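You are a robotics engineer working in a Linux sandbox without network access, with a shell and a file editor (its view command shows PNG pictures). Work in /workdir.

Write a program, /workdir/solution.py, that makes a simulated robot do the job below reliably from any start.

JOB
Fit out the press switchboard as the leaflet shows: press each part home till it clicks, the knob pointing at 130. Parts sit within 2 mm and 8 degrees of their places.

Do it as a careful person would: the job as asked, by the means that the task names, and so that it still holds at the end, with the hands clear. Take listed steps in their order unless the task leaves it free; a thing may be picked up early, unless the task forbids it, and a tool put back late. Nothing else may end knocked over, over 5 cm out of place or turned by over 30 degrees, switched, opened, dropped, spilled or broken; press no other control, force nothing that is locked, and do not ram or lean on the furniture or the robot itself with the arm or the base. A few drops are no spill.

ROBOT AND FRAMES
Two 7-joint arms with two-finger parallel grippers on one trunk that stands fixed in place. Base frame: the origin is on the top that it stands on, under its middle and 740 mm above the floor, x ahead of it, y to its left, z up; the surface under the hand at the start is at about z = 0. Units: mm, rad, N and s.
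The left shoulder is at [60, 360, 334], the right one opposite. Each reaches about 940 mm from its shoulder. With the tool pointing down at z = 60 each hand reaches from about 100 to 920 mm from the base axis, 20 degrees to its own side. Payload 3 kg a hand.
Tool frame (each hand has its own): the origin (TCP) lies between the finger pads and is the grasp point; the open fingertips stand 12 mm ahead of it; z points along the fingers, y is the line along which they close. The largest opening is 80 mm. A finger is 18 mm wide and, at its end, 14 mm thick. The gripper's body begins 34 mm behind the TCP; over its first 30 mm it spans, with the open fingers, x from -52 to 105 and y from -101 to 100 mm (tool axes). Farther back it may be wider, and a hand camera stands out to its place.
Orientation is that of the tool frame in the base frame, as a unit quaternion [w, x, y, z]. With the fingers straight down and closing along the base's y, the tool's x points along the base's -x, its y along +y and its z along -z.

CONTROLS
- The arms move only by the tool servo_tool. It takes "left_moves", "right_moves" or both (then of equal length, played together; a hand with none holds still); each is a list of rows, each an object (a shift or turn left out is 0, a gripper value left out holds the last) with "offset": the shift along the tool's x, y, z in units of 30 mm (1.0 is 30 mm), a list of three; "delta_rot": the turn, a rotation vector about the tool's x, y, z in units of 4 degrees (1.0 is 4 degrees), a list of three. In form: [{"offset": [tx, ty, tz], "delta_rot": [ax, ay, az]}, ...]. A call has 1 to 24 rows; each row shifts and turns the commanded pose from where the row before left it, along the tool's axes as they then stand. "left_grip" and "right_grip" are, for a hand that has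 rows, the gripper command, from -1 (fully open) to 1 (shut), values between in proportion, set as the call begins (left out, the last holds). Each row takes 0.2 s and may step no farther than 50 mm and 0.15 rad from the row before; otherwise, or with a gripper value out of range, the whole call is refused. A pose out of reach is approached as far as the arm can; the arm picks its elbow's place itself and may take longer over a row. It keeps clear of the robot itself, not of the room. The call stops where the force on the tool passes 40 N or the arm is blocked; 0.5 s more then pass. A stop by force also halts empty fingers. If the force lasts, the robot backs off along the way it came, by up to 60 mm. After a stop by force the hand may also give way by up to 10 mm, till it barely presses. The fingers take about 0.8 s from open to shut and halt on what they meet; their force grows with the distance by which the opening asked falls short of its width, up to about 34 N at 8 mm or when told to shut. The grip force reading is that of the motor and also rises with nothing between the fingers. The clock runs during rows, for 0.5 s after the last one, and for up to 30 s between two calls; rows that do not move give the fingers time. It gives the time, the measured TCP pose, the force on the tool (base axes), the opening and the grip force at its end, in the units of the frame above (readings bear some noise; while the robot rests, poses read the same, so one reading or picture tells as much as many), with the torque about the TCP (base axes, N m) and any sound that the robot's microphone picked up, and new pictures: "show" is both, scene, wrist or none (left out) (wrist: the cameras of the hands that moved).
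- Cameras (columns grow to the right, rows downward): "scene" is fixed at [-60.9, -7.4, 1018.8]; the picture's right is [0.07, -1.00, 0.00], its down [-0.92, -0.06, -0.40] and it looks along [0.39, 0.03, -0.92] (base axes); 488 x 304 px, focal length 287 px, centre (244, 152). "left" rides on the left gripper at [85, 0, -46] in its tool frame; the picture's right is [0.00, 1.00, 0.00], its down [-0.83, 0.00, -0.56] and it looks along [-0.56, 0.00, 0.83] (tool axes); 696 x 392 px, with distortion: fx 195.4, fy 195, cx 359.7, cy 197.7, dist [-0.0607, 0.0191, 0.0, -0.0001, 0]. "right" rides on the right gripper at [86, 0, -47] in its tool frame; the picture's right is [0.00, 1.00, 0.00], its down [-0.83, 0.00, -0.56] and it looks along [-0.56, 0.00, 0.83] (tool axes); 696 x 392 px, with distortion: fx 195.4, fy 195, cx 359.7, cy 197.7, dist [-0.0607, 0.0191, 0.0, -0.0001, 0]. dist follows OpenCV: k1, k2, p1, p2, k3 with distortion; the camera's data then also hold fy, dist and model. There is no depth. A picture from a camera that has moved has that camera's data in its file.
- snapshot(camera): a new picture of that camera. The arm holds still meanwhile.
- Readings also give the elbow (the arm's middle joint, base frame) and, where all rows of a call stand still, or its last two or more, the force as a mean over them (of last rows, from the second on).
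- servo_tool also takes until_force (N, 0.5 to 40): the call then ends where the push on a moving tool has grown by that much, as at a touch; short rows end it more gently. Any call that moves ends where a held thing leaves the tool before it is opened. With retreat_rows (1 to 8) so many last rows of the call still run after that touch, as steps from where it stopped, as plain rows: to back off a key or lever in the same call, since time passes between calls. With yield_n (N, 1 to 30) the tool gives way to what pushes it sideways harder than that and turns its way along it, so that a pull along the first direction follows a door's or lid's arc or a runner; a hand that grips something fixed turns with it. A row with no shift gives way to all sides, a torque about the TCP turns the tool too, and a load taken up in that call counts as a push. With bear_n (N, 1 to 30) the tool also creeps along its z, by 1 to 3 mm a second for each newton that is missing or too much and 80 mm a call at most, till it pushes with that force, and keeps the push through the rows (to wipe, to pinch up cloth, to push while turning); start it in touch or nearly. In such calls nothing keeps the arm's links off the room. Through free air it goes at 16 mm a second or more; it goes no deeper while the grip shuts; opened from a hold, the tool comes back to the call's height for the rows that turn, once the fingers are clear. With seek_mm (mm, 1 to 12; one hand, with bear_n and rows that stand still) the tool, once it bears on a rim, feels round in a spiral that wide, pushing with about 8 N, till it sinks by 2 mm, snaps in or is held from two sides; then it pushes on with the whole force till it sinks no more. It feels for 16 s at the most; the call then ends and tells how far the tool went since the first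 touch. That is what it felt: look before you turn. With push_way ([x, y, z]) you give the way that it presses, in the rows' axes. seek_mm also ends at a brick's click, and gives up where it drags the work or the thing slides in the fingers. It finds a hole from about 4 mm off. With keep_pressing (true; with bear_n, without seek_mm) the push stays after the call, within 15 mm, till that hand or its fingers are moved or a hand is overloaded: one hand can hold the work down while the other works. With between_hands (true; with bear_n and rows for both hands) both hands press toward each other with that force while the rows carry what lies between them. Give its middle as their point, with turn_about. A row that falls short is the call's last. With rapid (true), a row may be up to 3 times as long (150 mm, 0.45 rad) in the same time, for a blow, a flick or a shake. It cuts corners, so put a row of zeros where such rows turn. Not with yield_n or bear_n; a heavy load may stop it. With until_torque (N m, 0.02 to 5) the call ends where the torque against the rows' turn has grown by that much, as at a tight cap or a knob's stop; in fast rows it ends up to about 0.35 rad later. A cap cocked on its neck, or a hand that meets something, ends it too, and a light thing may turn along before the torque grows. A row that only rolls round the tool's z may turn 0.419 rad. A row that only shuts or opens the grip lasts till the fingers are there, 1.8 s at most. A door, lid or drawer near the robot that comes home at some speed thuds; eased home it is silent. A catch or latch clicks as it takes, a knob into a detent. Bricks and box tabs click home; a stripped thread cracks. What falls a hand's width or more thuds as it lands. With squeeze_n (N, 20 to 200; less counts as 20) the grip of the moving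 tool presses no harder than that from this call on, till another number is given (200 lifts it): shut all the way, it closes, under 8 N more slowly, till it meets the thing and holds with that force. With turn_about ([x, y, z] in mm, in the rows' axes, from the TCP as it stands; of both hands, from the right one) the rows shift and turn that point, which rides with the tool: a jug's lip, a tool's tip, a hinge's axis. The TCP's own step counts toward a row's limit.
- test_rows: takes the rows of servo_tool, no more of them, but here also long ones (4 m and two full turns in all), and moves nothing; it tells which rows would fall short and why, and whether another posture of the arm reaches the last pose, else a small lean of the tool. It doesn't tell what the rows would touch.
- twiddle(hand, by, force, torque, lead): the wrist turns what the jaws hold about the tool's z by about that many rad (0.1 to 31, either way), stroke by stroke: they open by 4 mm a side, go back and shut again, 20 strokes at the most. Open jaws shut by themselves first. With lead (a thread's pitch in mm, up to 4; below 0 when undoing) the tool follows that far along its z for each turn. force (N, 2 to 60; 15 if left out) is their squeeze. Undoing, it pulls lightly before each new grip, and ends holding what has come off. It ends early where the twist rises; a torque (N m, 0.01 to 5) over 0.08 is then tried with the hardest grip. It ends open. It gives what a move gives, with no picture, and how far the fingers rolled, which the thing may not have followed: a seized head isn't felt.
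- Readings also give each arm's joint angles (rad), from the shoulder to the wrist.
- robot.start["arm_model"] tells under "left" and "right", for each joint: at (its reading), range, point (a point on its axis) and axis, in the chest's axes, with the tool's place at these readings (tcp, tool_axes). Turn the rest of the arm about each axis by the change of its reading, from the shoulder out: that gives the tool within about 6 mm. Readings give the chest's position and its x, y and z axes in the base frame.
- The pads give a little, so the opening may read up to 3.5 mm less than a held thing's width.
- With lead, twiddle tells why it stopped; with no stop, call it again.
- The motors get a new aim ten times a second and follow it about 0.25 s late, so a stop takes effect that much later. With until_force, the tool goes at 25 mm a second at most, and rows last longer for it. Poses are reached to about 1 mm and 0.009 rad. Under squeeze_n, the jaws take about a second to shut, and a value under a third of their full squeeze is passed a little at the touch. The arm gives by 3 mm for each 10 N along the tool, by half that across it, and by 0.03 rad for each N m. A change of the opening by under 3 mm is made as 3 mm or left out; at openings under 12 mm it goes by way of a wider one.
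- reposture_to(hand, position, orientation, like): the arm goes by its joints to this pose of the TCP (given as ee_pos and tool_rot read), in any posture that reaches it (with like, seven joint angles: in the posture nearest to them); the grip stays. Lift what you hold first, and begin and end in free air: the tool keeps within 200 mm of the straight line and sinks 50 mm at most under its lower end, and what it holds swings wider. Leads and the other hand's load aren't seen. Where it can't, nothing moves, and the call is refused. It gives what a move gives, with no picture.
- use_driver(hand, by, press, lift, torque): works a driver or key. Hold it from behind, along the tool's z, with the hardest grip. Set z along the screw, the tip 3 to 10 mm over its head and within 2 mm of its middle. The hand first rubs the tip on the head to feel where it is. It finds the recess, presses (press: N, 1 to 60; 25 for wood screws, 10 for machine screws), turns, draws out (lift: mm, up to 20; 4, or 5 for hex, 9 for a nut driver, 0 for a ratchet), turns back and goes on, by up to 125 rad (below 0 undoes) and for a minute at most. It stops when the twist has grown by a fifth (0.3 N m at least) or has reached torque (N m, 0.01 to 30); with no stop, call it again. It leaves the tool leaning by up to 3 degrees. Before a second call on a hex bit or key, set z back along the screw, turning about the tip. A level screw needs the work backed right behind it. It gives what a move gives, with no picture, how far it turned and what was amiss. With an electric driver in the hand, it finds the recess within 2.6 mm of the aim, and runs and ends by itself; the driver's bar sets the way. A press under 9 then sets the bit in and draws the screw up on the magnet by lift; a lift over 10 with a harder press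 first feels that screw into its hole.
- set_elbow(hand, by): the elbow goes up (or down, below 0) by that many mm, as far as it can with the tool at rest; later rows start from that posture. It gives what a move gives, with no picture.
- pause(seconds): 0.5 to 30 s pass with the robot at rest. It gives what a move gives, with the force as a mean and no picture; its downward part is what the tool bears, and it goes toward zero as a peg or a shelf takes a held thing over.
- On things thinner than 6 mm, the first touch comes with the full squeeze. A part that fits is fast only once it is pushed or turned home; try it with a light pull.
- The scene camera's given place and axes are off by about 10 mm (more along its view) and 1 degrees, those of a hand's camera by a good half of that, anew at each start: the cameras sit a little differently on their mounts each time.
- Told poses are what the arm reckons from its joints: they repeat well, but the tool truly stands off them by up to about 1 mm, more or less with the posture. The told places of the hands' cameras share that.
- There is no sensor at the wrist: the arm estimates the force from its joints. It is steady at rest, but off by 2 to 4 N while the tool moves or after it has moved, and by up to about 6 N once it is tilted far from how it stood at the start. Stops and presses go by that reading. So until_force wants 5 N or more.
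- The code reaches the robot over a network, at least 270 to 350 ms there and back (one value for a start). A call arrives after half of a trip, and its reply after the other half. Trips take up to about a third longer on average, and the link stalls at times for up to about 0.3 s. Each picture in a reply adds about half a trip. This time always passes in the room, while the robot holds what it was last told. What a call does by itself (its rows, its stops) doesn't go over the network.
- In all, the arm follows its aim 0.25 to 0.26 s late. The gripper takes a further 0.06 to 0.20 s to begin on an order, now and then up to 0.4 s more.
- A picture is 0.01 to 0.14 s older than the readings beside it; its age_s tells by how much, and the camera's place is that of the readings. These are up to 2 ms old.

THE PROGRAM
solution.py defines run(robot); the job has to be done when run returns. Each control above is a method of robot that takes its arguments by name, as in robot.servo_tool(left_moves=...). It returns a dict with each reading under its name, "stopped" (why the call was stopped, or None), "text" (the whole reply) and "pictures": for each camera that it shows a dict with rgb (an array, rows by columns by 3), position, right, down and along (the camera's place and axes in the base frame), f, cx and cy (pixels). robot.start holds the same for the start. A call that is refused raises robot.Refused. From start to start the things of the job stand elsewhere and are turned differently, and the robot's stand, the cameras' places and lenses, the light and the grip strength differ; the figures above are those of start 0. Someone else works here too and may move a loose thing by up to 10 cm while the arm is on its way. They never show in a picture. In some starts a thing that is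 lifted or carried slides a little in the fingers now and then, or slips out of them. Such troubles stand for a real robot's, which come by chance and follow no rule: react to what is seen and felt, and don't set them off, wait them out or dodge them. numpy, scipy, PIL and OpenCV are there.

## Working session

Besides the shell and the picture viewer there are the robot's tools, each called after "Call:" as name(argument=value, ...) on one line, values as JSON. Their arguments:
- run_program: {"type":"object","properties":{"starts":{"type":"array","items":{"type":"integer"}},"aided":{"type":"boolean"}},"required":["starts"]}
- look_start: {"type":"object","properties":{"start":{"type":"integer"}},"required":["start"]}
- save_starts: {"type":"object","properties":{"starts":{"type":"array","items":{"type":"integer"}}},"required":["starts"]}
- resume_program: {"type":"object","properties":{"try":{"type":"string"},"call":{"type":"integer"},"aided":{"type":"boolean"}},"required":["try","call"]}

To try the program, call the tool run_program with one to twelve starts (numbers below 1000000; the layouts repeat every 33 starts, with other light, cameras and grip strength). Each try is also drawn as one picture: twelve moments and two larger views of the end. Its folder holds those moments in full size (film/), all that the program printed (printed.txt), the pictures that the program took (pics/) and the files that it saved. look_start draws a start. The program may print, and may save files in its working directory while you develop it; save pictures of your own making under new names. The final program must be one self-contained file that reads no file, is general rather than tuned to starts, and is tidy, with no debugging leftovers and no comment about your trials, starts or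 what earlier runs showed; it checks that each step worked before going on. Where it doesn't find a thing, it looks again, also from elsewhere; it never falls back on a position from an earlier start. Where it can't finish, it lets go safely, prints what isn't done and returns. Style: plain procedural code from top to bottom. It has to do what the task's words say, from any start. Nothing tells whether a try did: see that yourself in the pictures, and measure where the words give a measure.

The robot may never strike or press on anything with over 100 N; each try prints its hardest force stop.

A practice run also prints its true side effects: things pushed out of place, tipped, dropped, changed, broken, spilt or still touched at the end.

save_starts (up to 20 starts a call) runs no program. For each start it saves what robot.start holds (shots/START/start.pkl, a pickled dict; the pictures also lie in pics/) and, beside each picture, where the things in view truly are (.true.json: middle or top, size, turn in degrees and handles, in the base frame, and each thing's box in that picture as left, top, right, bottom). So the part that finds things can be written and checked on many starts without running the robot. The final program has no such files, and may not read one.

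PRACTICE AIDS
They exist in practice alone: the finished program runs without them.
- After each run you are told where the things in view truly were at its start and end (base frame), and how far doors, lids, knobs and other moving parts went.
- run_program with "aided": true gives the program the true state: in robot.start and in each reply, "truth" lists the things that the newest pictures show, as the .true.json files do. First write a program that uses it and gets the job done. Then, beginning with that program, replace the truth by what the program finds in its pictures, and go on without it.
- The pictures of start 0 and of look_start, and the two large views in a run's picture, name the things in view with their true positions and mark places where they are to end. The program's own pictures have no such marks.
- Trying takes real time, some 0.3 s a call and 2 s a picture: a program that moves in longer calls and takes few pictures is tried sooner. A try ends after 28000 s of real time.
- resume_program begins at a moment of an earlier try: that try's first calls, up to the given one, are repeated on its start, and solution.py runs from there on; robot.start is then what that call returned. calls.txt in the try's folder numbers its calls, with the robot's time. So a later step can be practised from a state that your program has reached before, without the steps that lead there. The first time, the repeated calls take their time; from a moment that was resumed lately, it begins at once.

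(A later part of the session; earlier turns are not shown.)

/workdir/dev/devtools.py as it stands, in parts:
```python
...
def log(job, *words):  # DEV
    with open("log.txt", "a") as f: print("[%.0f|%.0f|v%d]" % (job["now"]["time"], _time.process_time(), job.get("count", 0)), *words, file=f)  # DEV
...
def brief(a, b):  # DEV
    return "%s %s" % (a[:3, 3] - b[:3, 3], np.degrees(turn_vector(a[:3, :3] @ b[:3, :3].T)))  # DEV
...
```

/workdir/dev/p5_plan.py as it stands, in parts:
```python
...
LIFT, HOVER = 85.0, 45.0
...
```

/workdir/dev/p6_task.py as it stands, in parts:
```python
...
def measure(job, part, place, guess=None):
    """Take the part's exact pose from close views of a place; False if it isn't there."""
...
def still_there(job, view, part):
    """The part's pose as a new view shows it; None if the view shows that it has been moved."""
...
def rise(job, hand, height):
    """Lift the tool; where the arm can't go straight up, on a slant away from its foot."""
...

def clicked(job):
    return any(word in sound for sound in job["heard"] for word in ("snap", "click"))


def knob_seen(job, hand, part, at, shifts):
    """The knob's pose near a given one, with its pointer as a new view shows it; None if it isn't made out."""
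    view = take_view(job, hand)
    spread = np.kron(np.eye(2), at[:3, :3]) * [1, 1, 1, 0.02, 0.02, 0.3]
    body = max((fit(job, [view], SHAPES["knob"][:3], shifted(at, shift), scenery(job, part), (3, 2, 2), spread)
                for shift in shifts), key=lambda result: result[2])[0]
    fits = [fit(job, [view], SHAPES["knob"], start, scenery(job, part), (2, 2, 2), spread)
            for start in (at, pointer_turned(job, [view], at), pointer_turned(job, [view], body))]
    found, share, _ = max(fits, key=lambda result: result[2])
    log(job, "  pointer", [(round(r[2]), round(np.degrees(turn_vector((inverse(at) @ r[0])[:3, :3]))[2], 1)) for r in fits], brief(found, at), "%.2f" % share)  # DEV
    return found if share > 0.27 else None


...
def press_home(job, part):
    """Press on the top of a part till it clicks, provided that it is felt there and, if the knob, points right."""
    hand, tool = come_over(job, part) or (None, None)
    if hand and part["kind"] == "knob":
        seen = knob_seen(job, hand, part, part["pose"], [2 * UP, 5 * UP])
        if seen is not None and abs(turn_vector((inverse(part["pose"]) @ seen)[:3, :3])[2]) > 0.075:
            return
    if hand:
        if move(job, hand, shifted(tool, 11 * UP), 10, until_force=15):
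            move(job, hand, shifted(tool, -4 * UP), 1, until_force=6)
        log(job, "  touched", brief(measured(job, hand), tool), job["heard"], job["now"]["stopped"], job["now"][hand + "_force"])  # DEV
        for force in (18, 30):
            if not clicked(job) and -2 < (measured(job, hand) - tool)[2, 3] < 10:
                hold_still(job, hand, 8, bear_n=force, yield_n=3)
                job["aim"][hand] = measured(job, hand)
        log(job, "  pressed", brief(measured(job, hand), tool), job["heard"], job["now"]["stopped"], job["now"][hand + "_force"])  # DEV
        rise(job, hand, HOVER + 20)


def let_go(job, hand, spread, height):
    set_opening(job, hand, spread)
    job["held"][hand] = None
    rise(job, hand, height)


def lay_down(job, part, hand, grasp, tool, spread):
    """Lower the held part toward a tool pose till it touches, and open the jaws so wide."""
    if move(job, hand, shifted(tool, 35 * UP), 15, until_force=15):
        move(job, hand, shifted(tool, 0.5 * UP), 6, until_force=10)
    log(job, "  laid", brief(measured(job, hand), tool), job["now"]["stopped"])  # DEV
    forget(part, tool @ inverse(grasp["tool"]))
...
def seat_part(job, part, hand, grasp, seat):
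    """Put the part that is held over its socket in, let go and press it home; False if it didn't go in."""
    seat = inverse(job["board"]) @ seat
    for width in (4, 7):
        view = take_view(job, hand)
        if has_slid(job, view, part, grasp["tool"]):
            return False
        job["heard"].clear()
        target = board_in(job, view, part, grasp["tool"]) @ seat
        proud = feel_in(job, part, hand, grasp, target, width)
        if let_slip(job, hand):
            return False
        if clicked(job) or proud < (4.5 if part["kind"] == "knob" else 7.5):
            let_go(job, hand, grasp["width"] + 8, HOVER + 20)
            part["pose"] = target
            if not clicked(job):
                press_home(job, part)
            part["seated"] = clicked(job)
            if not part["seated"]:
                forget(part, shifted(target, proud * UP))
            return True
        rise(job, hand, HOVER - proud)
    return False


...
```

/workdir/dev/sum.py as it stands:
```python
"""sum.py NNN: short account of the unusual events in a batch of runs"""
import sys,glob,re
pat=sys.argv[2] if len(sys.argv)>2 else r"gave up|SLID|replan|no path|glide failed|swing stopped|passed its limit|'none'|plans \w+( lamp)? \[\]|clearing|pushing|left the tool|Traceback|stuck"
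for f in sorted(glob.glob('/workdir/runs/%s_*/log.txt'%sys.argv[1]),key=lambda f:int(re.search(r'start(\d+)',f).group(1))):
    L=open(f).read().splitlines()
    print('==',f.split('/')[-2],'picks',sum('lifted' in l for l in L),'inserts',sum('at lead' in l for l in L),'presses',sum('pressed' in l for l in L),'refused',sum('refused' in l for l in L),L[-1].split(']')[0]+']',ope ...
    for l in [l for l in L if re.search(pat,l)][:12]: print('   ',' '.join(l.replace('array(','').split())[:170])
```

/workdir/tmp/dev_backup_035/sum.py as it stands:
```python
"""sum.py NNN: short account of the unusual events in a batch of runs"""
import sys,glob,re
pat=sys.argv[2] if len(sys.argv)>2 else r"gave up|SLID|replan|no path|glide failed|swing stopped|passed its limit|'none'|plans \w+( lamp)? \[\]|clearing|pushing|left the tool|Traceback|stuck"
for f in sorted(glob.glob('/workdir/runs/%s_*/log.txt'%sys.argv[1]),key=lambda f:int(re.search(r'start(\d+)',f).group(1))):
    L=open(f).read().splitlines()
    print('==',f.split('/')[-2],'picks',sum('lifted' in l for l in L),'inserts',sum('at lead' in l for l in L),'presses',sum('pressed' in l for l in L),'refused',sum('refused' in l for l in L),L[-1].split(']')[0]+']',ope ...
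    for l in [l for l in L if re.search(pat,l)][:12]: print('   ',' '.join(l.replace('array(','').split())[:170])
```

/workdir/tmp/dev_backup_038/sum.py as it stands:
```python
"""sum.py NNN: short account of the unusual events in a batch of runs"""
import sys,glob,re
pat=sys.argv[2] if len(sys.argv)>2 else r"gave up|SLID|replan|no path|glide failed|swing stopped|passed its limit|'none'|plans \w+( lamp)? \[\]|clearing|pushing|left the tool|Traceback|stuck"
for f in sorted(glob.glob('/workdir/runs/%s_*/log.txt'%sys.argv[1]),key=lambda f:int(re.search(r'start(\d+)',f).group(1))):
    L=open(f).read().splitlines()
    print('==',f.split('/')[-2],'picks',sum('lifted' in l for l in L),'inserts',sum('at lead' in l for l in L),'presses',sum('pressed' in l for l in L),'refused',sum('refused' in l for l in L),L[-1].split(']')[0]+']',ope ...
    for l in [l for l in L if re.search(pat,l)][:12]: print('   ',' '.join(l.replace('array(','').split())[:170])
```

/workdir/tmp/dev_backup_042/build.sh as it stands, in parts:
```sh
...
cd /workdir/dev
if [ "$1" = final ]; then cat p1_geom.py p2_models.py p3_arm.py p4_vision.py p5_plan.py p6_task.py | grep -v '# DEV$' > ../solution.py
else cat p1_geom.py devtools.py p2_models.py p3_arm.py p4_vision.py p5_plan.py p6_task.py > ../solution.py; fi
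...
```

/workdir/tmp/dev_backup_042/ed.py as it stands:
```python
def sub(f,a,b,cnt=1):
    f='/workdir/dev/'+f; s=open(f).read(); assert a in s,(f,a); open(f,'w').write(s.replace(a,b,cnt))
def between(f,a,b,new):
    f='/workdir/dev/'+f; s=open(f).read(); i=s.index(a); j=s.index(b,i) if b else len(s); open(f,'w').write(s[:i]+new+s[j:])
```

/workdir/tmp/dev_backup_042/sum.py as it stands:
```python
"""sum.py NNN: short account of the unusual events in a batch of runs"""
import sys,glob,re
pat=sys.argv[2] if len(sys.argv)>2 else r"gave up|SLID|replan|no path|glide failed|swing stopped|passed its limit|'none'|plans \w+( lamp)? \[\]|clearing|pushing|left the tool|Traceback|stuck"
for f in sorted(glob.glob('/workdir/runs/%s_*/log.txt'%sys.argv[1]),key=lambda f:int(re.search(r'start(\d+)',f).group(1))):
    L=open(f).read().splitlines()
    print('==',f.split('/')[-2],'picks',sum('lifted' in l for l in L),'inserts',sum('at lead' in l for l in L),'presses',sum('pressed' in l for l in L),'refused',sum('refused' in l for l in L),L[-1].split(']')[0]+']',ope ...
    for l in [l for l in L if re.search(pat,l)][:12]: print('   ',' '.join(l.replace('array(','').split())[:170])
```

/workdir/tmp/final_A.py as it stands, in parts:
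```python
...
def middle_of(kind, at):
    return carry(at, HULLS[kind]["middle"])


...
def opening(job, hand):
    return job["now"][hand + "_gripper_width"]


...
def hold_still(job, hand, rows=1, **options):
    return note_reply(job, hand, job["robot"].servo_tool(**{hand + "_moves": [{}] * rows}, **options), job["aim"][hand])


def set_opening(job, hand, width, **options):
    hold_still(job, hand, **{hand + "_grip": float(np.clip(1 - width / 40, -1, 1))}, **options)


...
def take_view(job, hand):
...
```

View /workdir/runs/046_start457/film.png

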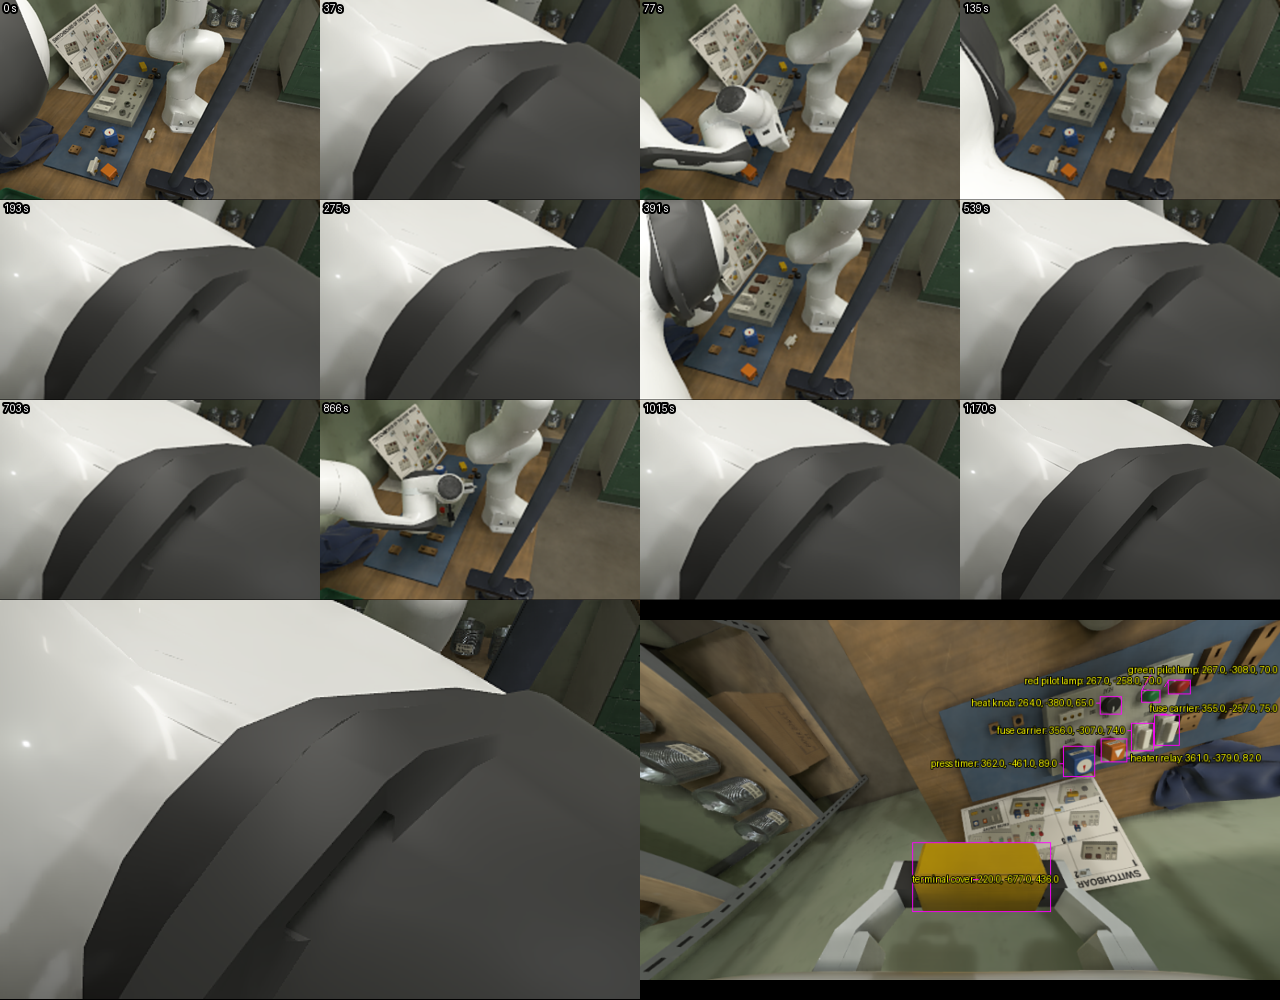

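```bash
cd /workdir
cp solution.py tmp/solution_046.py
cat > solution.py <<'EOF'
def run(robot):
    s = robot.start
    print("START", s["text"][:1500])
    r = robot.servo_tool(right_moves=[{}], right_grip=1 - 67 / 40)
    print("OPEN", r["text"][:1500])
    r = robot.servo_tool(right_moves=[{}], right_grip=1 - 67 / 40)
    print("OPEN2", r["text"][:1500])
EOF
cat runs/046_start457/printed.txt | tail -5 | cut -c1-400; sed -n 608,613p runs/046_start457/calls.txt
```

```text
All parts have clicked home.
608 1150.1 s servo_tool
609 1151.1 s servo_tool
610 1155.3 s servo_tool
611 1159.7 s servo_tool
612 1160.8 s servo_tool
613 1162.4 s servo_tool
```

Call:
resume_program(try="046_start457", call=610)

```text
start 457: the program ran to its end; ended at 1161 s after 2 calls; force stops 1, the hardest at 40 N; side effects: none; picture: runs/047_start457/film.png
truly, at the start (base frame, mm): fuse carrier middle [138.0, -218.0, 12.0], turned 177.0 degrees; fuse carrier middle [275.0, -27.0, 24.0], turned 12.0 degrees; heater relay middle [211.0, -17.0, 27.0], turned 157.0 degrees; press timer middle [262.0, -135.0, 49.0], turned 43.0 degrees; red pilot lamp middle [149.0, -641.0, 15.0], turned -137.0 degrees; green pilot lamp middle [138.0, -730.0, 11.0], turned 129.0 degrees; heat knob middle [220.0, -585.0, 22.0], turned 55.0 degrees; terminal cover middle [317.0, -638.0, 23.0], turned 126.0 degrees; blue work shorts middle [576.0, -31.0, 33.0], its own corners (two of the hem, then the upper outer ends) [[524.0, -22.0, 1.0], [529.0, -139.0, 1.0], [637.0, -153.0, 3.0], [664.0, -4.0, 3.0]], the middle of its top edge [592.0, -109.0, 1.0], 18% lying open
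truly, at the end (base frame, mm): fuse carrier middle [354.0, -258.0, 75.0], turned -90.0 degrees; fuse carrier middle [355.0, -308.0, 74.0], turned 90.0 degrees; heater relay middle [360.0, -380.0, 82.0], turned -90.0 degrees; press timer middle [360.0, -462.0, 89.0], turned -90.0 degrees; green pilot lamp middle [267.0, -308.0, 70.0], turned -86.0 degrees; heat knob middle [263.0, -380.0, 65.0], turned -91.0 degrees; terminal cover middle [263.0, -462.0, 64.0], turned 91.0 degrees; press switchboard middle [315.0, -370.0, 41.0], turned -90.0 degrees; electrical parts board middle [315.0, -370.0, 13.0], turned -90.0 degrees; switchboard leaflet middle [567.0, -584.0, 133.0], turned -88.0 degrees
right_tool_rot: [0.0, -0.008, 1.0, 0.002]
right_force: [0.1, 1.1, 2.3]
right_mean force: [-0.71, 2.13, 7.67]
right_wrist_torque: [-0.02, -0.1, 0.0]
right_gripper_width: 58.4
right_grasp_force: 40.8
right_joint angles: [1.751, -0.309, -1.95, 2.843, 2.122, -0.335, -2.381]
right_elbow: [157.9, -470.0, 625.9]
right joints allow a turn about the tool's z of: [5.236, -1.571]
the right tool went since the first touch: [-0.6, -0.4, 0.3]
chest position: [-0.0, 0.1, 334.1]
chest axes: [[1.0, 0.0, 0.0], [0.0, 1.0, 0.0], [0.0, 0.0, 1.0]]
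stops so far: 1, the hardest at 40 N
stopped in row 10 (right hand): it sank and bears again, or is held from two sides; the commanded pose is now the measured one
OPEN time: 1159.8
left_ee_pos: [221.5, 674.5, 440.5]
left_tool_rot: [-0.001, -0.148, 0.989, -0.001]
left_force: [-0.7, 0.1, 0.4]
left_mean force: [-0.71, -0.01, 0.5]
left_wrist_torque: [0.0, -0.15, 0.02]
left_gripper_width: 29.4
left_grasp_force: 0.2
left_joint angles: [-1.051, -0.654, -0.035, 2.403, -0.021, 1.395, -0.778]
left_elbow: [-5.1, 250.8, 634.9]
right_ee_pos: [263.6, -462.5, 70.3]
right_tool_rot: [0.0, -0.008, 1.0, 0.002]
right_force: [-0.3, 0.0, 0.9]
right_mean force: [-0.29, 0.14, 1.09]
right_wrist_torque: [0.0, -0.1, 0.01]
right_gripper_width: 67.4
right_grasp_force: 0.1
right_joint angles: [1.751, -0.309, -1.95, 2.843, 2.122, -0.335, -2.381]
right_elbow: [157.9, -470.0, 625.9]
right joints allow a turn about the tool's z of: [5.236, -1.571]
chest position: [-0.0, 0.1, 334.1]
chest axes: [[1.0, 0.0, 0.0], [0.0, 1.0, 0.0], [0.0, 0.0, 1.0]]
stops so far: 1, the hardest at 40 N
OPEN2 time: 1160.8
left_ee_pos: [221.5, 674.5, 440.6]
left_tool_rot: [-0.001, -0.148, 0.989, -0.001]
left_force: [-0.7, 0.0, 0.3]
left_mean force: [-0.7, -0.04, 0.52]
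left_wrist_torque: [0.03, -0.13, 0.04]
left_gripper_width: 29.4
left_grasp_force: 0.1
left_joint angles: [-1.051, -0.654, -0.035, 2.403, -0.021, 1.395, -0.778]
left_elbow: [-5.1, 250.8, 634.9]
right_ee_pos: [263.6, -462.5, 70.3]
right_tool_rot: [0.0, -0.008, 1.0, 0.002]
right_force: [-0.4, 0.0, 1.0]
right_mean force: [-0.33, 0.0, 0.96]
right_wrist_torque: [0.0, -0.11, 0.01]
right_gripper_width: 67.4
right_grasp_force: 0.1
right_joint angles: [1.751, -0.309, -1.95, 2.843, 2.122, -0.335, -2.381]
right_elbow: [157.9, -470.0, 625.9]
right joints allow a turn about the tool's z of: [5.236, -1.571]
chest position: [-0.0, 0.1, 334.1]
chest axes: [[1.0, 0.0, 0.0], [0.0, 1.0, 0.0], [0.0, 0.0, 1.0]]
stops so far: 1, the hardest at 40 N
```

```bash
cd /workdir; grep -H "pushed.*passed its limit" runs/0[34]*/log.txt | cut -c1-130; echo; grep -H "pressed.*passed its limit" runs/0[34]*/log.txt | cut -c1-100 | wc -l; grep -H "heard pop" runs/0*/log.txt | cut -c1-120; echo; grep "pushed.*passed its limit" runs/046_start457/log.txt | cut -c130-700; grep -n "passed its limit" runs/046_start457/log.txt | cut -c1-150
```

```text
runs/032_start61/log.txt:[1212|119|v97]   pushed [-0.   0.1  0.1] [-0.4  0.1  0.2] ['snap'] stopped in row 10 (right hand): the fo
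runs/032_start62/log.txt:[1036|94|v84]   pushed [ 5.3  7.  14.5] [ 0.1 -0.2 -0.7] [] stopped in row 10 (left hand): the force on t
runs/040_start211/log.txt:[818|77|v63]   pushed [-1.1  0.6  0.8] [ 0.2 -0.2 -0.1] [] stopped in row 10 (left hand): the force on t
runs/041_start222/log.txt:[1305|121|v91]   pushed [-2.5 -1.2 14.2] [0.  0.1 0.6] [] stopped in row 10 (right hand): the force on t
runs/046_start457/log.txt:[1155|120|v85]   pushed [ 0.3 -0.5 -0.1] [-0.3  0.   0.3] ['snap'] stopped in row 10 (right hand): the f

15
runs/046_start457/log.txt:[1161|120|v85]     heard pop move rise

ts limit at 40 N (the readings are from after the stop); the commanded pose is now the measured one chest position: [-0.0, 0.1, 334.1] / chest axes: [[1.0, -0.0001, -0.0002], [0.0001, 1.0, -0.0004], [0.0002, 0.0004, 1.0]] / heard: snap / stops so far: 2, the hardest at 40 N / stopped in row 10 (right hand): the force on the tool passed its limit at 40 N (the readings are from after the stop); the commanded pose is now the measured one
33:[275|27|v39]   pressed [ 0.5  0.  -0.3] [ 0. -0. -0.] ['snap'] stopped in row 3 (right hand): the force on the tool passed its limit at 40 N (the r
235:[1155|120|v85]   pushed [ 0.3 -0.5 -0.1] [-0.3  0.   0.3] ['snap'] stopped in row 10 (right hand): the force on the tool passed its limit at 40 N 
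```

```bash
cd /workdir; python dev/sum.py 046 | cut -c1-170 | head -70; grep -c NARROW runs/046*/log.txt
```

```text
== 046_start429 picks 13 inserts 8 presses 7 refused 0 [1132|120|v87] All parts have clicked home.
    [294|48|v39] clearing relay left w36 cost 6.3 b14>b14 az60 lay [ 68. -186. 27.] [-0. 1. -0.] THEN right w36 cost 3.4 c30>b60 az-90
    [367|74|v43] clearing timer right w44 cost 2.4 b20>b20 az-60 lay [ 40. -320. 23.] [-0. -0. -1.] THEN right w44 cost 0.6 b8>b8 az-0
    [931|111|v76] in hand 0.15 -16 SLID
    [931|111|v76] replan none
    [944|111|v76] gave up green lamp 18.5 True [ 327. -383.6 114. ] ['snap'] None
== 046_start439 picks 13 inserts 8 presses 5 refused 0 [1000|119|v75] All parts have clicked home.
    [299|38|v39] in hand 0.15 -23 SLID
    [299|38|v39] replan none
    [305|38|v39] gave up fuse 13.5 True [ 420.8 -269.9 135.2] [] None
== 046_start440 picks 13 inserts 8 presses 7 refused 1 [1131|119|v86] All parts have clicked home.
    [760|91|v68] clearing green lamp left w21 cost 7.2 c6>c6 az62 lay [ 62. -297. 23.] [1. 0. 0.1] THEN right w21 cost 5.2 b42>c52 az-142
    [979|108|v79] glide failed right None [ 18.2 -22.3 1.8] [ 3.2 -1.2 -5.9]
== 046_start445 picks 13 inserts 8 presses 7 refused 0 [984|82|v76] All parts have clicked home.
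== 046_start447 picks 13 inserts 9 presses 8 refused 0 [1194|103|v89] All parts have clicked home.
== 046_start448 picks 12 inserts 8 presses 6 refused 0 [1054|85|v75] All parts have clicked home.
== 046_start451 picks 16 inserts 8 presses 6 refused 0 [1189|116|v94] All parts have clicked home.
    [488|46|v50] swing stopped left [ 0.8 0.4 0.1 2. -0.2 1. -0.3] [0.841, 0.407, 0.103, 2.028, -0.208, 1.042, -0.283] stopped (left hand): the held thing left the tool; 
    [489|46|v50] gave up relay 0.0 False [391. -55.9 130.8] ['snap'] stopped (left hand): the held thing left the tool; the commanded pose is now the measured one
== 046_start454 picks 13 inserts 8 presses 8 refused 1 [1284|152|v87] All parts have clicked home.
    [519|48|v50] gave up relay 0.0 False [380.4 291.6 128.6] ['snap'] stopped in row 5 (left hand): the held thing left the tool; the commanded pose is now the measured o
    [726|113|v63] clearing timer left pushing [ -0. -120. 0.] cost -9.8 b46 z 33
== 046_start457 picks 13 inserts 8 presses 5 refused 1 [1161|120|v85] All parts have clicked home.
    [210|26|v37] plans fuse ['right w44 cost 4.9 b42>c64 az90', 'none']
    [275|27|v39] pressed [ 0.5 0. -0.3] [ 0. -0. -0.] ['snap'] stopped in row 3 (right hand): the force on the tool passed its limit at 40 N (the readings are from after 
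    [277|27|v39] plans fuse ['none']
    [277|33|v39] clearing fuse left pushing [ 0. 72. 0.] cost -9.3 c26 z 34
    [301|33|v39] plans fuse ['none']
    [301|40|v39] clearing fuse right pushing [-18.6 69.5 0. ] cost -9.2 b46 z 34
    [856|96|v69] replan left w21 cost 7.1 b46>c48 az120
    [861|97|v69] replan left w21 cost 11.1 b46>c48 az120
    [867|97|v69] replan left w21 cost 15.1 b46>c48 az120
    [873|98|v69] replan left w21 cost 19.1 b46>c48 az120
    [878|99|v69] replan left w21 cost 23.1 b46>c48 az120
    [885|99|v69] gave up green lamp 19.1 True [225.9 -23.3 114.6] ['snap'] None
== 046_start458 picks 13 inserts 8 presses 7 refused 7 [1196|95|v74] All parts have clicked home.
    [535|52|v46] glide failed left None [0.9 0.8 0.1] [-0.1 0.2 0.1]
    [561|52|v46] glide failed left None [ 8.3 -1.8 16.9] [-3.5 -2.6 0.6]
    [580|52|v46] glide failed left None [19.6 -9.1 70.9] [-12.3 -10.5 2.3]
    [580|54|v46] replan left w36 cost 5.1 c18>c10 az120 lay [ 12. -286. 27.] [-0. 1. -0.] THEN right w36 cost 2.5 b50>c40 az-90
    [1114|92|v69] rise failed left stopped in row 4 (left hand): the held thing left the tool; the commanded pose is now the measured one [-0.3 0.1 50.8] [-0.1 -0. 0.1]
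    [1116|92|v69] gave up cover 0.0 False [ 405. -161. 113.6] ['snap'] None
== 046_start459 picks 10 inserts 8 presses 6 refused 3 [985|96|v76] All parts have clicked home.
    [338|40|v43] plans fuse ['none']
    [338|47|v43] clearing fuse right pushing [ -0. -120. 0.] cost -4.1 c11 z 33
    [353|48|v43] plans fuse ['none']
    [353|56|v43] clearing fuse right pushing [ -0. -120. 0.] cost -4.0 c11 z 33
    [844|88|v69] glide failed right stopped in row 9 (right hand): the arm was blocked (arm near the robot's body); the commanded pose is now the measured one [ 9.8 -0.6 
== 046_start460 picks 11 inserts 8 presses 8 refused 2 [1090|107|v71] All parts have clicked home.
    [327|59|v39] clearing fuse right pushing [ -60. -103.9 0. ] cost -13.4 b11 z 29
    [636|81|v52] glide failed left None [ 6.7 -12.8 8.1] [-3.8 -2.1 -2.7]
runs/046_start429/log.txt:0
runs/046_start439/log.txt:0
runs/046_start440/log.txt:1
runs/046_start445/log.txt:0
runs/046_start447/log.txt:0
runs/046_start448/log.txt:3
runs/046_start451/log.txt:0
runs/046_start454/log.txt:3
runs/046_start457/log.txt:0
runs/046_start458/log.txt:0
runs/046_start459/log.txt:1
runs/046_start460/log.txt:2
```

```bash
cd /workdir; sed -n '/^def pose_from_views/,/^def [a-z_]*(/p' dev/p4_vision.py; sed -n '/^def scenery/,/^def [a-z_]*(/p' dev/p4_vision.py; sed -n '/^def take_view/,/^def [a-z_]*(/p' dev/p4_vision.py;  sed -n '/^def ground_under/,/^def [a-z_]*(/p' dev/p*.py; grep -n "HOVER, LIFT\|^HOVER\|^LIFT" dev/p*.py; sed -n '/^def next_leg/,$p' dev/p5_plan.py
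```

```text
def pose_from_views(job, views, part, place, guess=None):
    """The part's pose near a place or a guess, from several views, and the share of its outline that they confirm."""
    kind, others = part["kind"], scenery(job, part)
    planes = touching_planes(job, views, part, place)
    starts = rough_poses(kind, np.vstack(planes), 6) if len(planes) > 1 else []
    guesses, strange = [] if guess is None else [guess], None
    if kind in ROUND and starts:
        starts += resting_poses(job["board"], kind, starts[0])
    if kind == "fuse" and on_panel(job["board"], place, 30):
        lines = [lines_in(view) for view in views]
        starts += line_poses(job, views, lines, kind, place)
        strange = [layers * edgeless(job, view, part) for view, layers in zip(views, lines)]
    if kind == "knob" and on_panel(job["board"], place):
        leans = [about(2, k * np.pi / 3) @ about(1, lean) for lean in (0.3, 0.9, 1.5) for k in range(6)]
        guesses += [pose(place, rot) @ pose(-HULLS[kind]["middle"]) for rot in leans]
    plain = SHAPES[kind][:{"relay": 1, "timer": 1, "knob": 3, "cover": 1}.get(kind)]
    rough = [fit(job, views, plain, at, others, (5, 3, 2)) for at in starts]
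    rough += [fit(job, views, plain, at, others, (10, 7, 5, 3, 2)) for at in guesses]
    rough = [result for result in rough if sunk_in(job, kind, result[0]) < 6]
    if strange:
        rough = [result for result in rough if not on_panel(job["board"], middle_of(kind, result[0]))
                 or on_lines(job, views, strange, 1, creases(kind), result[0][None])[0] > 0.055]
    if not rough:
        return None, 0
    rough.sort(key=lambda result: -result[2])
    options = [at for result in rough[:5 if kind == "knob" else 1] for at in lookalikes(kind, result[0])]
    if kind == "knob":
        options = [pointer_turned(job, views, at) for at in options]
    reaches = (5, 3, 2) if kind == "cover" else (2, 2)
    results = sorted((settled_fit(job, views, part, at, reaches) for at in options), key=lambda result: -result[2])
    job["dev"] = [round(r[2]) for r in results if r is results[0] or gap(r[0], results[0][0])[1] > 0.4]  # DEV
    return results[0][:2]
def scenery(job, without):
    known = [part for part in job["parts"] if part["pose"] is not None and part is not without]
    return bench_of(job) + [(SHAPES[part["kind"]], part["pose"]) for part in known]


def seen_at(job, view, pixels, groups):
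def take_view(job, hand):
    picture = job["robot"].snapshot(camera=hand)["pictures"][hand]
    told = shifted(told_camera(picture), job["shift"][hand])
    view = {"hand": hand, "rgb": picture["rgb"].astype(np.float32), "told": told,
            "tool": told @ job["camera to tool"][hand], "width": opening(job, hand), "bend": picture["dist"][:2],
            "focal": np.array([picture["f"], picture["fy"]]), "centre": np.array([picture["cx"], picture["cy"]])}
    keep_view(job, view)  # DEV
    return view


def camera_of(job, view):
def ground_under(board, place):
    local = carry(inverse(board), place)
    height = PANEL_TOP if on_panel(board, place) else MAT_TOP * np.all(np.abs(local[:2]) < [140, 380])
    return carry(board, [local[0], local[1], height])[2]


def laid(kind, rot, down, place, ground):
dev/p5_plan.py:22:LIFT, HOVER = 85.0, 45.0
def next_leg(job, kind):
    """The part to move next, with its leg: one of this kind, or one that is in its way."""
    wanted = [part for part in loose_parts(job) if part["kind"] == kind]
    plans = sorted(((part, plan_leg({**job, "reserved": []}, part)) for part in wanted),
                   key=lambda plan: cost_of(plan[1]) + 3 * plan[0]["misses"])
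    log(job, "plans", kind, [describe(job, leg) for _, leg in plans])  # DEV
    least = min((cost_of(leg) for _, leg in plans), default=0)
    blockers = ((blocker, plan_leg(job, blocker)) for part in wanted if least > 9
                for blocker in in_the_way(job, part, least))
    for part, leg in itertools.chain(blockers, plans):
        leg = leg_or_shove(job, part, leg)
        if part["kind"] != kind or (leg and "shift" in leg): log(job, "clearing", part["kind"], describe(job, leg))  # DEV
        if leg:
            return part, leg
    return None, None
```

```bash
cd /workdir; cp -r dev tmp/dev_backup_046; cat > /tmp/e1.py <<'EOF'
from ed import *
f = "p6_task.py"
sub(f, '''def clicked(job):
    return any(word in sound for sound in job["heard"] for word in ("snap", "click"))
''', '''def clicked(job):
    """Whether a part has been heard to click home, and not to pop out again."""
    heard = " ".join(job["heard"])
    return max(heard.rfind("snap"), heard.rfind("click")) > heard.rfind("pop")


def seen_home(job, hand, part):
    """Whether a part is seen in its seat, by the hand over it or else in close views."""
    seat, loose = part["pose"], dict(part)
    log(job, "  home?", part["kind"])  # DEV
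    if still_there(job, take_view(job, hand), part) is not None:
        return True
    found = measure(job, part, middle_of(part["kind"], seat), seat)
    found, part["pose"] = found and np.linalg.norm(middle_of(part["kind"], part["pose"]) - middle_of(part["kind"], seat)) < 6, seat
    return found
''')
sub(f, '''def seen_home(job, hand, part):
    """Whether a part is seen in its seat, by the hand over it or else in close views."""
    seat, loose = part["pose"], dict(part)
    log(job, "  home?", part["kind"])  # DEV
    if still_there(job, take_view(job, hand), part) is not None:
        return True
    found = measure(job, part, middle_of(part["kind"], seat), seat)
    found, part["pose"] = found and np.linalg.norm(middle_of(part["kind"], part["pose"]) - middle_of(part["kind"], seat)) < 6, seat
    return found
''', '''def seen_home(job, hand, part):
    """Whether a part is seen in its seat, by the hand over it or else in close views."""
    seat, place = part["pose"], middle_of(part["kind"], part["pose"])
    log(job, "  home?", part["kind"])  # DEV
    if still_there(job, take_view(job, hand), part) is not None and not FORCE_DOUBT:
        return True
    there = measure(job, part, place, seat) and np.linalg.norm(middle_of(part["kind"], part["pose"]) - place) < 6
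    log(job, "  HOME DOUBT", part["kind"], there, brief(part["pose"], seat))  # DEV
    part["pose"] = seat
    return there
''')
sub(f, '''    """Press on the top of a part till it clicks, provided that it is felt there and, if the knob, points right."""
''', '''    """Press on the top of a part till it clicks, provided that it is felt there and, if the knob, points right.

    It gives the hand that has pressed, or None.
    """
''')
sub(f, '''[2]) > 0.075:
            return
''', '''[2]) > 0.075:
            return None
''')
sub(f, '''        rise(job, hand, HOVER + 20)


def let_go(job, hand, spread, height):
    set_opening(job, hand, spread)
    job["held"][hand] = None
''', '''        rise(job, hand, HOVER + 20)
    return hand


def let_go(job, hand, spread, height):
    """Open the jaws and lift the hand; where a strain halts the jaws, the hand first gives way to it."""
    for _ in range(5):
        set_opening(job, hand, spread)
        if opening(job, hand) > min(spread - 2, job["held"][hand] + 3):
            break
        log(job, "JAWS HALTED", opening(job, hand), spread, job["now"]["stopped"], job["now"][hand + "_force"])  # DEV
        hold_still(job, hand, 5, yield_n=3)
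    job["held"][hand] = None
''')
sub(f, '''            if not clicked(job):
                press_home(job, part)
            part["seated"] = clicked(job)
''', '''            if not clicked(job):
                hand = press_home(job, part) or hand
            part["seated"] = clicked(job) and seen_home(job, hand, part)
''')
EOF
cd dev; PYTHONPATH=. python /tmp/e1.py; cat devtools.py; cat build.sh; grep -n "let_go" p*.py; grep -n '"spread"\|"gape"' p5_plan.py | head -20
```

```text
import pickle, time as _time  # DEV
np.set_printoptions(precision=1, suppress=True, linewidth=170)  # DEV
NAMES = {'fuse': 'fuse', 'relay': 'relay', 'timer': 'timer', 'red lamp': 'red pilot', 'green lamp': 'green pilot', 'knob': 'knob', 'cover': 'cover'}  # DEV
def log(job, *words):  # DEV
    with open("log.txt", "a") as f: print("[%.0f|%.0f|v%d]" % (job["now"]["time"], _time.process_time(), job.get("count", 0)), *words, file=f)  # DEV
def keep_view(job, view):  # DEV
    job["count"] = job.get("count", 0) + 1  # DEV
    with open("views.pkl", "ab") as f: pickle.dump(({**view, "rgb": view["rgb"].astype(np.uint8)}, {k: job[k] for k in ("board", "mount", "shift", "held", "now", "aim", "camera to tool", "to do")} | {"parts": [{k: v for k, v in p.items() if k != "views"} for p in job["parts"]], "now": {k: v for k, v in job["now"].items() if k != "pictures"}}), f)  # DEV
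def brief(a, b):  # DEV
    return "%s %s" % (a[:3, 3] - b[:3, 3], np.degrees(turn_vector(a[:3, :3] @ b[:3, :3].T)))  # DEV
def describe(job, w):  # DEV
    f = lambda t: '%s%.0f' % ('c' if t[2, 0] < 0 else 'b', np.degrees(np.arccos(-t[2, 2]))) if t is not None else '-'  # DEV
    if not w: return "none"  # DEV
    if "shift" in w: return "%s pushing %s cost %.1f %s z %.0f" % (w["hand"], w["shift"], w["cost"], f(w["pick"]), w["pick"][2, 3])  # DEV
    b = w['target'] @ w['grasp']['tool']  # DEV
    s = 'NARROW ' * bool(w['grasp']['gape'] < w['grasp']['spread']) + '%s w%.0f cost %.1f %s>%s az%.0f' % (w['hand'], w['grasp']['width'], w['cost'], f(w['pick']), f(b), np.degrees(np.arctan2(-b[1, 2], -b[0, 2])))  # DEV
    return s + (' lay %s %s THEN %s' % (carry(inverse(job['board']), w['target'][:3, 3]).round(), -w['target'][2, :3], describe(job, w['onward'])) if 'onward' in w else '')  # DEV
#!/bin/bash
cd /workdir/dev
if [ "$1" = final ]; then cat p1_geom.py p2_models.py p3_arm.py p4_vision.py p5_plan.py p6_task.py | grep -v '# DEV$' > ../solution.py
else cat p1_geom.py devtools.py p2_models.py p3_arm.py p4_vision.py p5_plan.py p6_task.py > ../solution.py; fi
python -m py_compile ../solution.py && wc -l ../solution.py
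p6_task.py:423:def let_go(job, hand, spread, height):
p6_task.py:441:    let_go(job, hand, spread, LIFT)
p6_task.py:457:            let_go(job, hand, grasp["width"] + 8, HOVER + 20)
p6_task.py:508:            let_go(job, hand, min(80, job["held"][hand] + 12), LIFT)
19:GRASP = np.dtype([("tool", float, (4, 4)), ("pick", float, (4, 4)), ("width", float), ("spread", float),
20:                  ("gape", float), ("cost", float), ("family", int)])
52:            grasps["width"], grasps["spread"], grasps["family"] = 2 * half[axis], spread, len(found)
89:    costs = tightness(grasps["pick"], grasps["width"], grasps["spread"], blocks)
91:    gapes = grasps["gape"] = np.where(narrow, grasps["width"] + 8, grasps["spread"])
124:    spreads = grasps["width"] + 8 if seated else grasps["spread"]
250:        both["gape"][:len(firsts)] = firsts["spread"]
253:                          for tool, width, gape in zip(tools, both["width"], both["gape"])]).T
393:        tools, grasps["width"], grasps["gape"], part_blocks(thing["kind"], thing["pose"])).sum() > 1]
```

```bash
cd /workdir; dev/build.sh; sed -i 's/^import pickle, time as _time  # DEV/FORCE_DOUBT = True\n&/' solution.py; grep -n FORCE_DOUBT solution.py
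```

```text
2235 ../solution.py
108:FORCE_DOUBT = True
1999:    if still_there(job, take_view(job, hand), part) is not None and not FORCE_DOUBT:
```

Call:
run_program(starts=[500,501,502,503])

```text
start 500: the program ran to its end; ended at 1358 s after 676 calls; force stops 0; side effects: none; picture: runs/048_start500/film.png
truly, at the start (base frame, mm): fuse carrier middle [186.0, -100.0, 24.0], turned -79.0 degrees; fuse carrier middle [385.0, -33.0, 22.0], turned 56.0 degrees; heater relay middle [296.0, -246.0, 28.0], turned -48.0 degrees; press timer middle [193.0, -194.0, 34.0], turned 163.0 degrees; red pilot lamp middle [200.0, -625.0, 23.0], turned -57.0 degrees; green pilot lamp middle [255.0, -728.0, 23.0], turned -23.0 degrees; heat knob middle [163.0, -772.0, 17.0], turned -157.0 degrees; terminal cover middle [325.0, -680.0, 23.0], turned 148.0 degrees; blue work shorts middle [576.0, -81.0, 33.0], its own corners (two of the hem, then the upper outer ends) [[524.0, -72.0, 1.0], [529.0, -189.0, 1.0], [637.0, -203.0, 3.0], [664.0, -54.0, 3.0]], the middle of its top edge [592.0, -159.0, 1.0], 18% lying open
truly, at the end (base frame, mm): fuse carrier middle [355.0, -358.0, 75.0], turned 90.0 degrees; fuse carrier middle [355.0, -308.0, 74.0], turned 90.0 degrees; heater relay middle [360.0, -430.0, 82.0], turned -90.0 degrees; press timer middle [360.0, -512.0, 89.0], turned -90.0 degrees; red pilot lamp middle [267.0, -308.0, 70.0], turned 92.0 degrees; green pilot lamp middle [267.0, -358.0, 70.0], turned 86.0 degrees; heat knob middle [263.0, -430.0, 65.0], turned -90.0 degrees; terminal cover middle [263.0, -512.0, 63.0], turned -90.0 degrees
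All parts have clicked home.

start 501: the program ran to its end; ended at 1459 s after 721 calls; force stops 0; side effects: none; picture: runs/048_start501/film.png
truly, at the start (base frame, mm): fuse carrier middle [206.0, 244.0, 12.0], turned 0.0 degrees; fuse carrier middle [260.0, 384.0, 24.0], turned -63.0 degrees; heater relay middle [411.0, 477.0, 22.0], turned 90.0 degrees; press timer middle [372.0, 298.0, 34.0], turned 99.0 degrees; red pilot lamp middle [272.0, -92.0, 23.0], turned 129.0 degrees; green pilot lamp middle [239.0, -213.0, 23.0], turned 71.0 degrees; heat knob middle [242.0, -320.0, 16.0], turned 176.0 degrees; terminal cover middle [404.0, -111.0, 23.0], turned -122.0 degrees; switchboard leaflet middle [623.0, -151.0, 133.0], turned -90.0 degrees; blue work shorts middle [626.0, 420.0, 33.0], its own corners (two of the hem, then the upper outer ends) [[573.0, 428.0, 1.0], [578.0, 311.0, 1.0], [687.0, 297.0, 3.0], [714.0, 446.0, 3.0]], the middle of its top edge [642.0, 342.0, 1.0], 18% lying open; press switchboard middle [365.0, 80.0, 41.0], turned -90.0 degrees; electrical parts board middle [365.0, 80.0, 13.0], turned -90.0 degrees; green tray middle [380.0, 742.0, 20.0], turned -90.0 degrees
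truly, at the end (base frame, mm): fuse carrier middle [405.0, 142.0, 74.0], turned 90.0 degrees; fuse carrier middle [405.0, 192.0, 75.0], turned -90.0 degrees; heater relay middle [410.0, 70.0, 82.0], turned -90.0 degrees; press timer middle [410.0, -12.0, 89.0], turned -90.0 degrees; red pilot lamp middle [317.0, 192.0, 70.0], turned -149.0 degrees; green pilot lamp middle [317.0, 142.0, 70.0], turned -110.0 degrees; heat knob middle [313.0, 70.0, 65.0], turned -89.0 degrees; terminal cover middle [313.0, -12.0, 63.0], turned 90.0 degrees
All parts have clicked home.

start 502: the program ran to its end; ended at 1066 s after 539 calls; force stops 1, the hardest at 40 N; side effects: none; picture: runs/048_start502/film.png
truly, at the start (base frame, mm): fuse carrier middle [327.0, 4.0, 24.0], turned -62.0 degrees; fuse carrier middle [361.0, -156.0, 24.0], turned 9.0 degrees; heater relay middle [248.0, -178.0, 27.0], turned 168.0 degrees; press timer middle [425.0, -160.0, 49.0], turned -90.0 degrees; red pilot lamp middle [237.0, -611.0, 23.0], turned 139.0 degrees; green pilot lamp middle [262.0, -811.0, 11.0], turned 40.0 degrees; heat knob middle [288.0, -659.0, 22.0], turned -32.0 degrees; terminal cover middle [463.0, -594.0, 23.0], turned -174.0 degrees; blue work shorts middle [626.0, -30.0, 33.0], its own corners (two of the hem, then the upper outer ends) [[574.0, -22.0, 1.0], [579.0, -139.0, 1.0], [687.0, -153.0, 3.0], [714.0, -4.0, 3.0]], the middle of its top edge [642.0, -108.0, 1.0], 18% lying open; press switchboard middle [365.0, -370.0, 41.0], turned -90.0 degrees; switchboard leaflet middle [617.0, -587.0, 133.0], turned -91.0 degrees; electrical parts board middle [365.0, -370.0, 13.0], turned -90.0 degrees
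truly, at the end (base frame, mm): fuse carrier middle [406.0, -308.0, 74.0], turned 90.0 degrees; fuse carrier middle [405.0, -258.0, 74.0], turned 90.0 degrees; heater relay middle [410.0, -380.0, 82.0], turned -90.0 degrees; press timer middle [410.0, -462.0, 89.0], turned -90.0 degrees; red pilot lamp middle [317.0, -258.0, 70.0], turned 48.0 degrees; green pilot lamp middle [317.0, -308.0, 70.0], turned 19.0 degrees; heat knob middle [313.0, -380.0, 65.0], turned -90.0 degrees; terminal cover middle [313.0, -462.0, 63.0], turned -90.0 degrees
All parts have clicked home.

start 503: the program ran to its end; ended at 1281 s after 620 calls; force stops 0; side effects: none; picture: runs/048_start503/film.png
truly, at the start (base frame, mm): fuse carrier middle [401.0, -12.0, 24.0], turned -109.0 degrees; fuse carrier middle [230.0, -133.0, 26.0], turned 92.0 degrees; heater relay middle [337.0, -41.0, 28.0], turned 167.0 degrees; press timer middle [425.0, -152.0, 34.0], turned 15.0 degrees; red pilot lamp middle [232.0, -607.0, 23.0], turned -73.0 degrees; green pilot lamp middle [186.0, -798.0, 11.0], turned 98.0 degrees; heat knob middle [204.0, -694.0, 22.0], turned 116.0 degrees; terminal cover middle [316.0, -626.0, 23.0], turned 22.0 degrees; blue work shorts middle [576.0, -31.0, 33.0], its own corners (two of the hem, then the upper outer ends) [[524.0, -22.0, 1.0], [529.0, -139.0, 1.0], [637.0, -153.0, 3.0], [664.0, -4.0, 3.0]], the middle of its top edge [592.0, -109.0, 1.0], 18% lying open
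truly, at the end (base frame, mm): fuse carrier middle [356.0, -258.0, 74.0], turned 90.0 degrees; fuse carrier middle [355.0, -308.0, 74.0], turned -90.0 degrees; heater relay middle [360.0, -380.0, 82.0], turned -90.0 degrees; press timer middle [360.0, -463.0, 89.0], turned -90.0 degrees; red pilot lamp middle [267.0, -258.0, 70.0], turned 179.0 degrees; green pilot lamp middle [267.0, -308.0, 70.0], turned -40.0 degrees; heat knob middle [263.0, -380.0, 65.0], turned -89.0 degrees; terminal cover middle [263.0, -462.0, 63.0], turned 90.0 degrees; wooden stacking cup middle [260.0, 640.0, 17.0], turned -90.0 degrees
All parts have clicked home.
```

```bash
cd /workdir; grep -h -A3 "home?" runs/048*/log.txt | grep "still\|HOME\|measured" | sed 's/^\[[0-9|v]*\] *//' | cut -c1-90 | grep -v "^measured" | paste - - | cut -c1-170; grep -h "JAWS" runs/048*/log.txt
```

```text
still fuse 0.13 -13 [-0.2 -0.9 -0. ] [ 0.  -0.   0.1]	HOME DOUBT fuse True [ 0.3 -0.5  0.5] [-0.3 -0.4 -0.2]
still fuse 0.27 2 [ 0.2 -0.9 -0. ] [ 0.   0.  -0.3]	HOME DOUBT fuse True [ 0.2 -0.3 -1. ] [-0.2 -0.1 -0.3]
still relay 0.44 50 [-0.1  0.3  0. ] [-0.1 -0.   0. ]	HOME DOUBT relay True [ 0.3  0.4 -1. ] [0.2 0.3 0. ]
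still timer 0.55 121 [-0.   0.  -0.2] [-0.3 -0.1  0.4]	HOME DOUBT timer True [ 0.   0.1 -1.9] [-0.1 -0.2 -0.2]
still red lamp 0.35 12 [-0.7 -0.4  0. ] [-0. -0.  0.]	HOME DOUBT red lamp True [ 1.6 -1.7  1.5] [-11.7   4.  108.1]
still green lamp 0.34 11 [-0.2 -0.6  0. ] [ 0. -0. -0.]	HOME DOUBT green lamp True [-0.7  1.   1.3] [ 5.6  5.7 18.3]
still knob 0.43 45 [ 0.7 -0.1 -0.1] [ 0.  -0.   0.1]	HOME DOUBT knob True [-0.3 -0.4  0. ] [-0.2 -0.2 -0.4]
still cover 0.58 78 [-0.1 -0.8 -0.2] [-0.  -0.1  0.4]	HOME DOUBT cover True [-0.3 -0.3 -0. ] [   0.3    0.1 -179.6]
still fuse 0.51 28 [ 0.7  0.2 -0. ] [-0.  -0.   0.2]	HOME DOUBT fuse True [ 0.5  0.1 -0.9] [-1.3  0.1  0.1]
still fuse 0.47 23 [-0.3  0.7  0. ] [ 0.  -0.   0.3]	HOME DOUBT fuse True [0.  0.2 0.5] [-0.6 -0.5 -0.1]
still relay 0.33 14 [-0.5 -0.4 -0.1] [-0.  -0.  -0.9]	HOME DOUBT relay True [ 0.4 -0.1 -0.7] [ 0.3 -1.2 -0.5]
still timer 0.47 82 [-0.2 -0.1  0. ] [-0.1 -0.2  0.2]	HOME DOUBT timer True [-0.  -0.2 -1.2] [-0.1 -0.7 -0. ]
still red lamp 0.38 19 [0.9 0.4 0.1] [-0.  0. -0.]	HOME DOUBT red lamp True [2.4 0.4 1.4] [ -4.  -10.8  38.4]
still green lamp 0.38 15 [-0.   0.2  0. ] [0. 0. 0.]	HOME DOUBT green lamp True [2.5 0.8 1.2] [  14.5   -4.  -130.2]
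still knob 0.59 81 [ 0.   0.5 -0. ] [-0.  -0.  -0.1]	HOME DOUBT knob True [0.3 0.2 0.1] [ 0.1 -0.8  0.8]
still cover 0.52 60 [ 0.1  0.1 -0.1] [0.  0.  0.1]	HOME DOUBT cover True [ 0.  -0.  -0.2] [  -0.1    0.1 -179.9]
still fuse 0.41 19 [ 0.5 -0.5 -0. ] [-0.   0.   0.7]	HOME DOUBT fuse True [-0.  -0.  -1.1] [  0.6   0.  180. ]
still fuse 0.23 -5 [-0.5  1.1  0. ] [-0.  -0.  -0.1]	HOME DOUBT fuse True [-0.7 -0.1 -0.9] [ 0.5 -0.2 -0.4]
still relay 0.42 42 [-1.2 -0.4 -0.1] [ 0.   0.  -0.1]	HOME DOUBT relay True [ 0.7 -0.1 -0.6] [ 0.1 -2.  -0.3]
still timer 0.61 173 [ 0.3 -0.2 -0.2] [-0. -0. -0.]	HOME DOUBT timer True [ 0.2  0.2 -0.7] [-0.3 -0.6  0.1]
still red lamp 0.36 15 [0.1 0.  0. ] [-0. -0.  0.]	HOME DOUBT red lamp True [ 1.3 -1.9  1.6] [ -3.8  -7.5 -29.7]
still green lamp 0.40 23 [-0.2  0.9  0.2] [-0.  -0.   0.1]	HOME DOUBT green lamp True [ 2.  -1.1  1.1] [  0.6  -8.9 -75.3]
still knob 0.48 56 [ 0.  -0.1  0. ] [-0.   0.   0.3]	HOME DOUBT knob True [-0.1  0.4  0.6] [-0.5 -0.4 -0.1]
still cover 0.47 48 [ 0.3  1.5 -0.1] [-0.   0.  -0.2]	HOME DOUBT cover True [-0.6  0.6  0.2] [-0.1 -0.1 -0.1]
still fuse 0.41 13 [-0.4 -0.5 -0. ] [0. 0. 0.]	HOME DOUBT fuse True [-0.5  0.2 -0.8] [  -0.6    0.4 -179.8]
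still fuse 0.13 -13 [-1.   1.5  0.1] [-0. -0.  0.]	HOME DOUBT fuse True [-1.   3.  -0.2] [-1.  -0.4 -0.3]
still relay 0.52 80 [-0.  -0.6 -0.1] [ 0.  0. -0.]	HOME DOUBT relay True [ 2.2 -1.6  0.2] [-1.6 -3.9 -0.9]
still timer 0.61 139 [-0.3 -0.  -0.3] [ 0.2 -0.1  0.5]	HOME DOUBT timer True [-0.3 -0.1 -0.7] [ 1.2 -0.3 -0.1]
still red lamp 0.39 20 [-1.1  2.  -0.1] [-0.  0. -0.]	HOME DOUBT red lamp True [0.7 2.9 1.4] [-4.9 -4.3 44. ]
still green lamp 0.31 7 [-0.9  1.   0. ] [-0.  0. -0.]	HOME DOUBT green lamp True [1.1 0.8 1.7] [-7.8 -5.5  0.4]
still knob 0.48 55 [ 0.2 -0.1 -0. ] [ 0.  -0.   0.2]	HOME DOUBT knob True [-0.2  0.2  0.3] [-0.6 -0.7  0.4]
still cover 0.59 77 [-0.7 -0.7 -0.1] [-0.  -0.1  0.1]	HOME DOUBT cover True [-0.3  0.1  0.2] [-0.1 -0.1  0. ]
```

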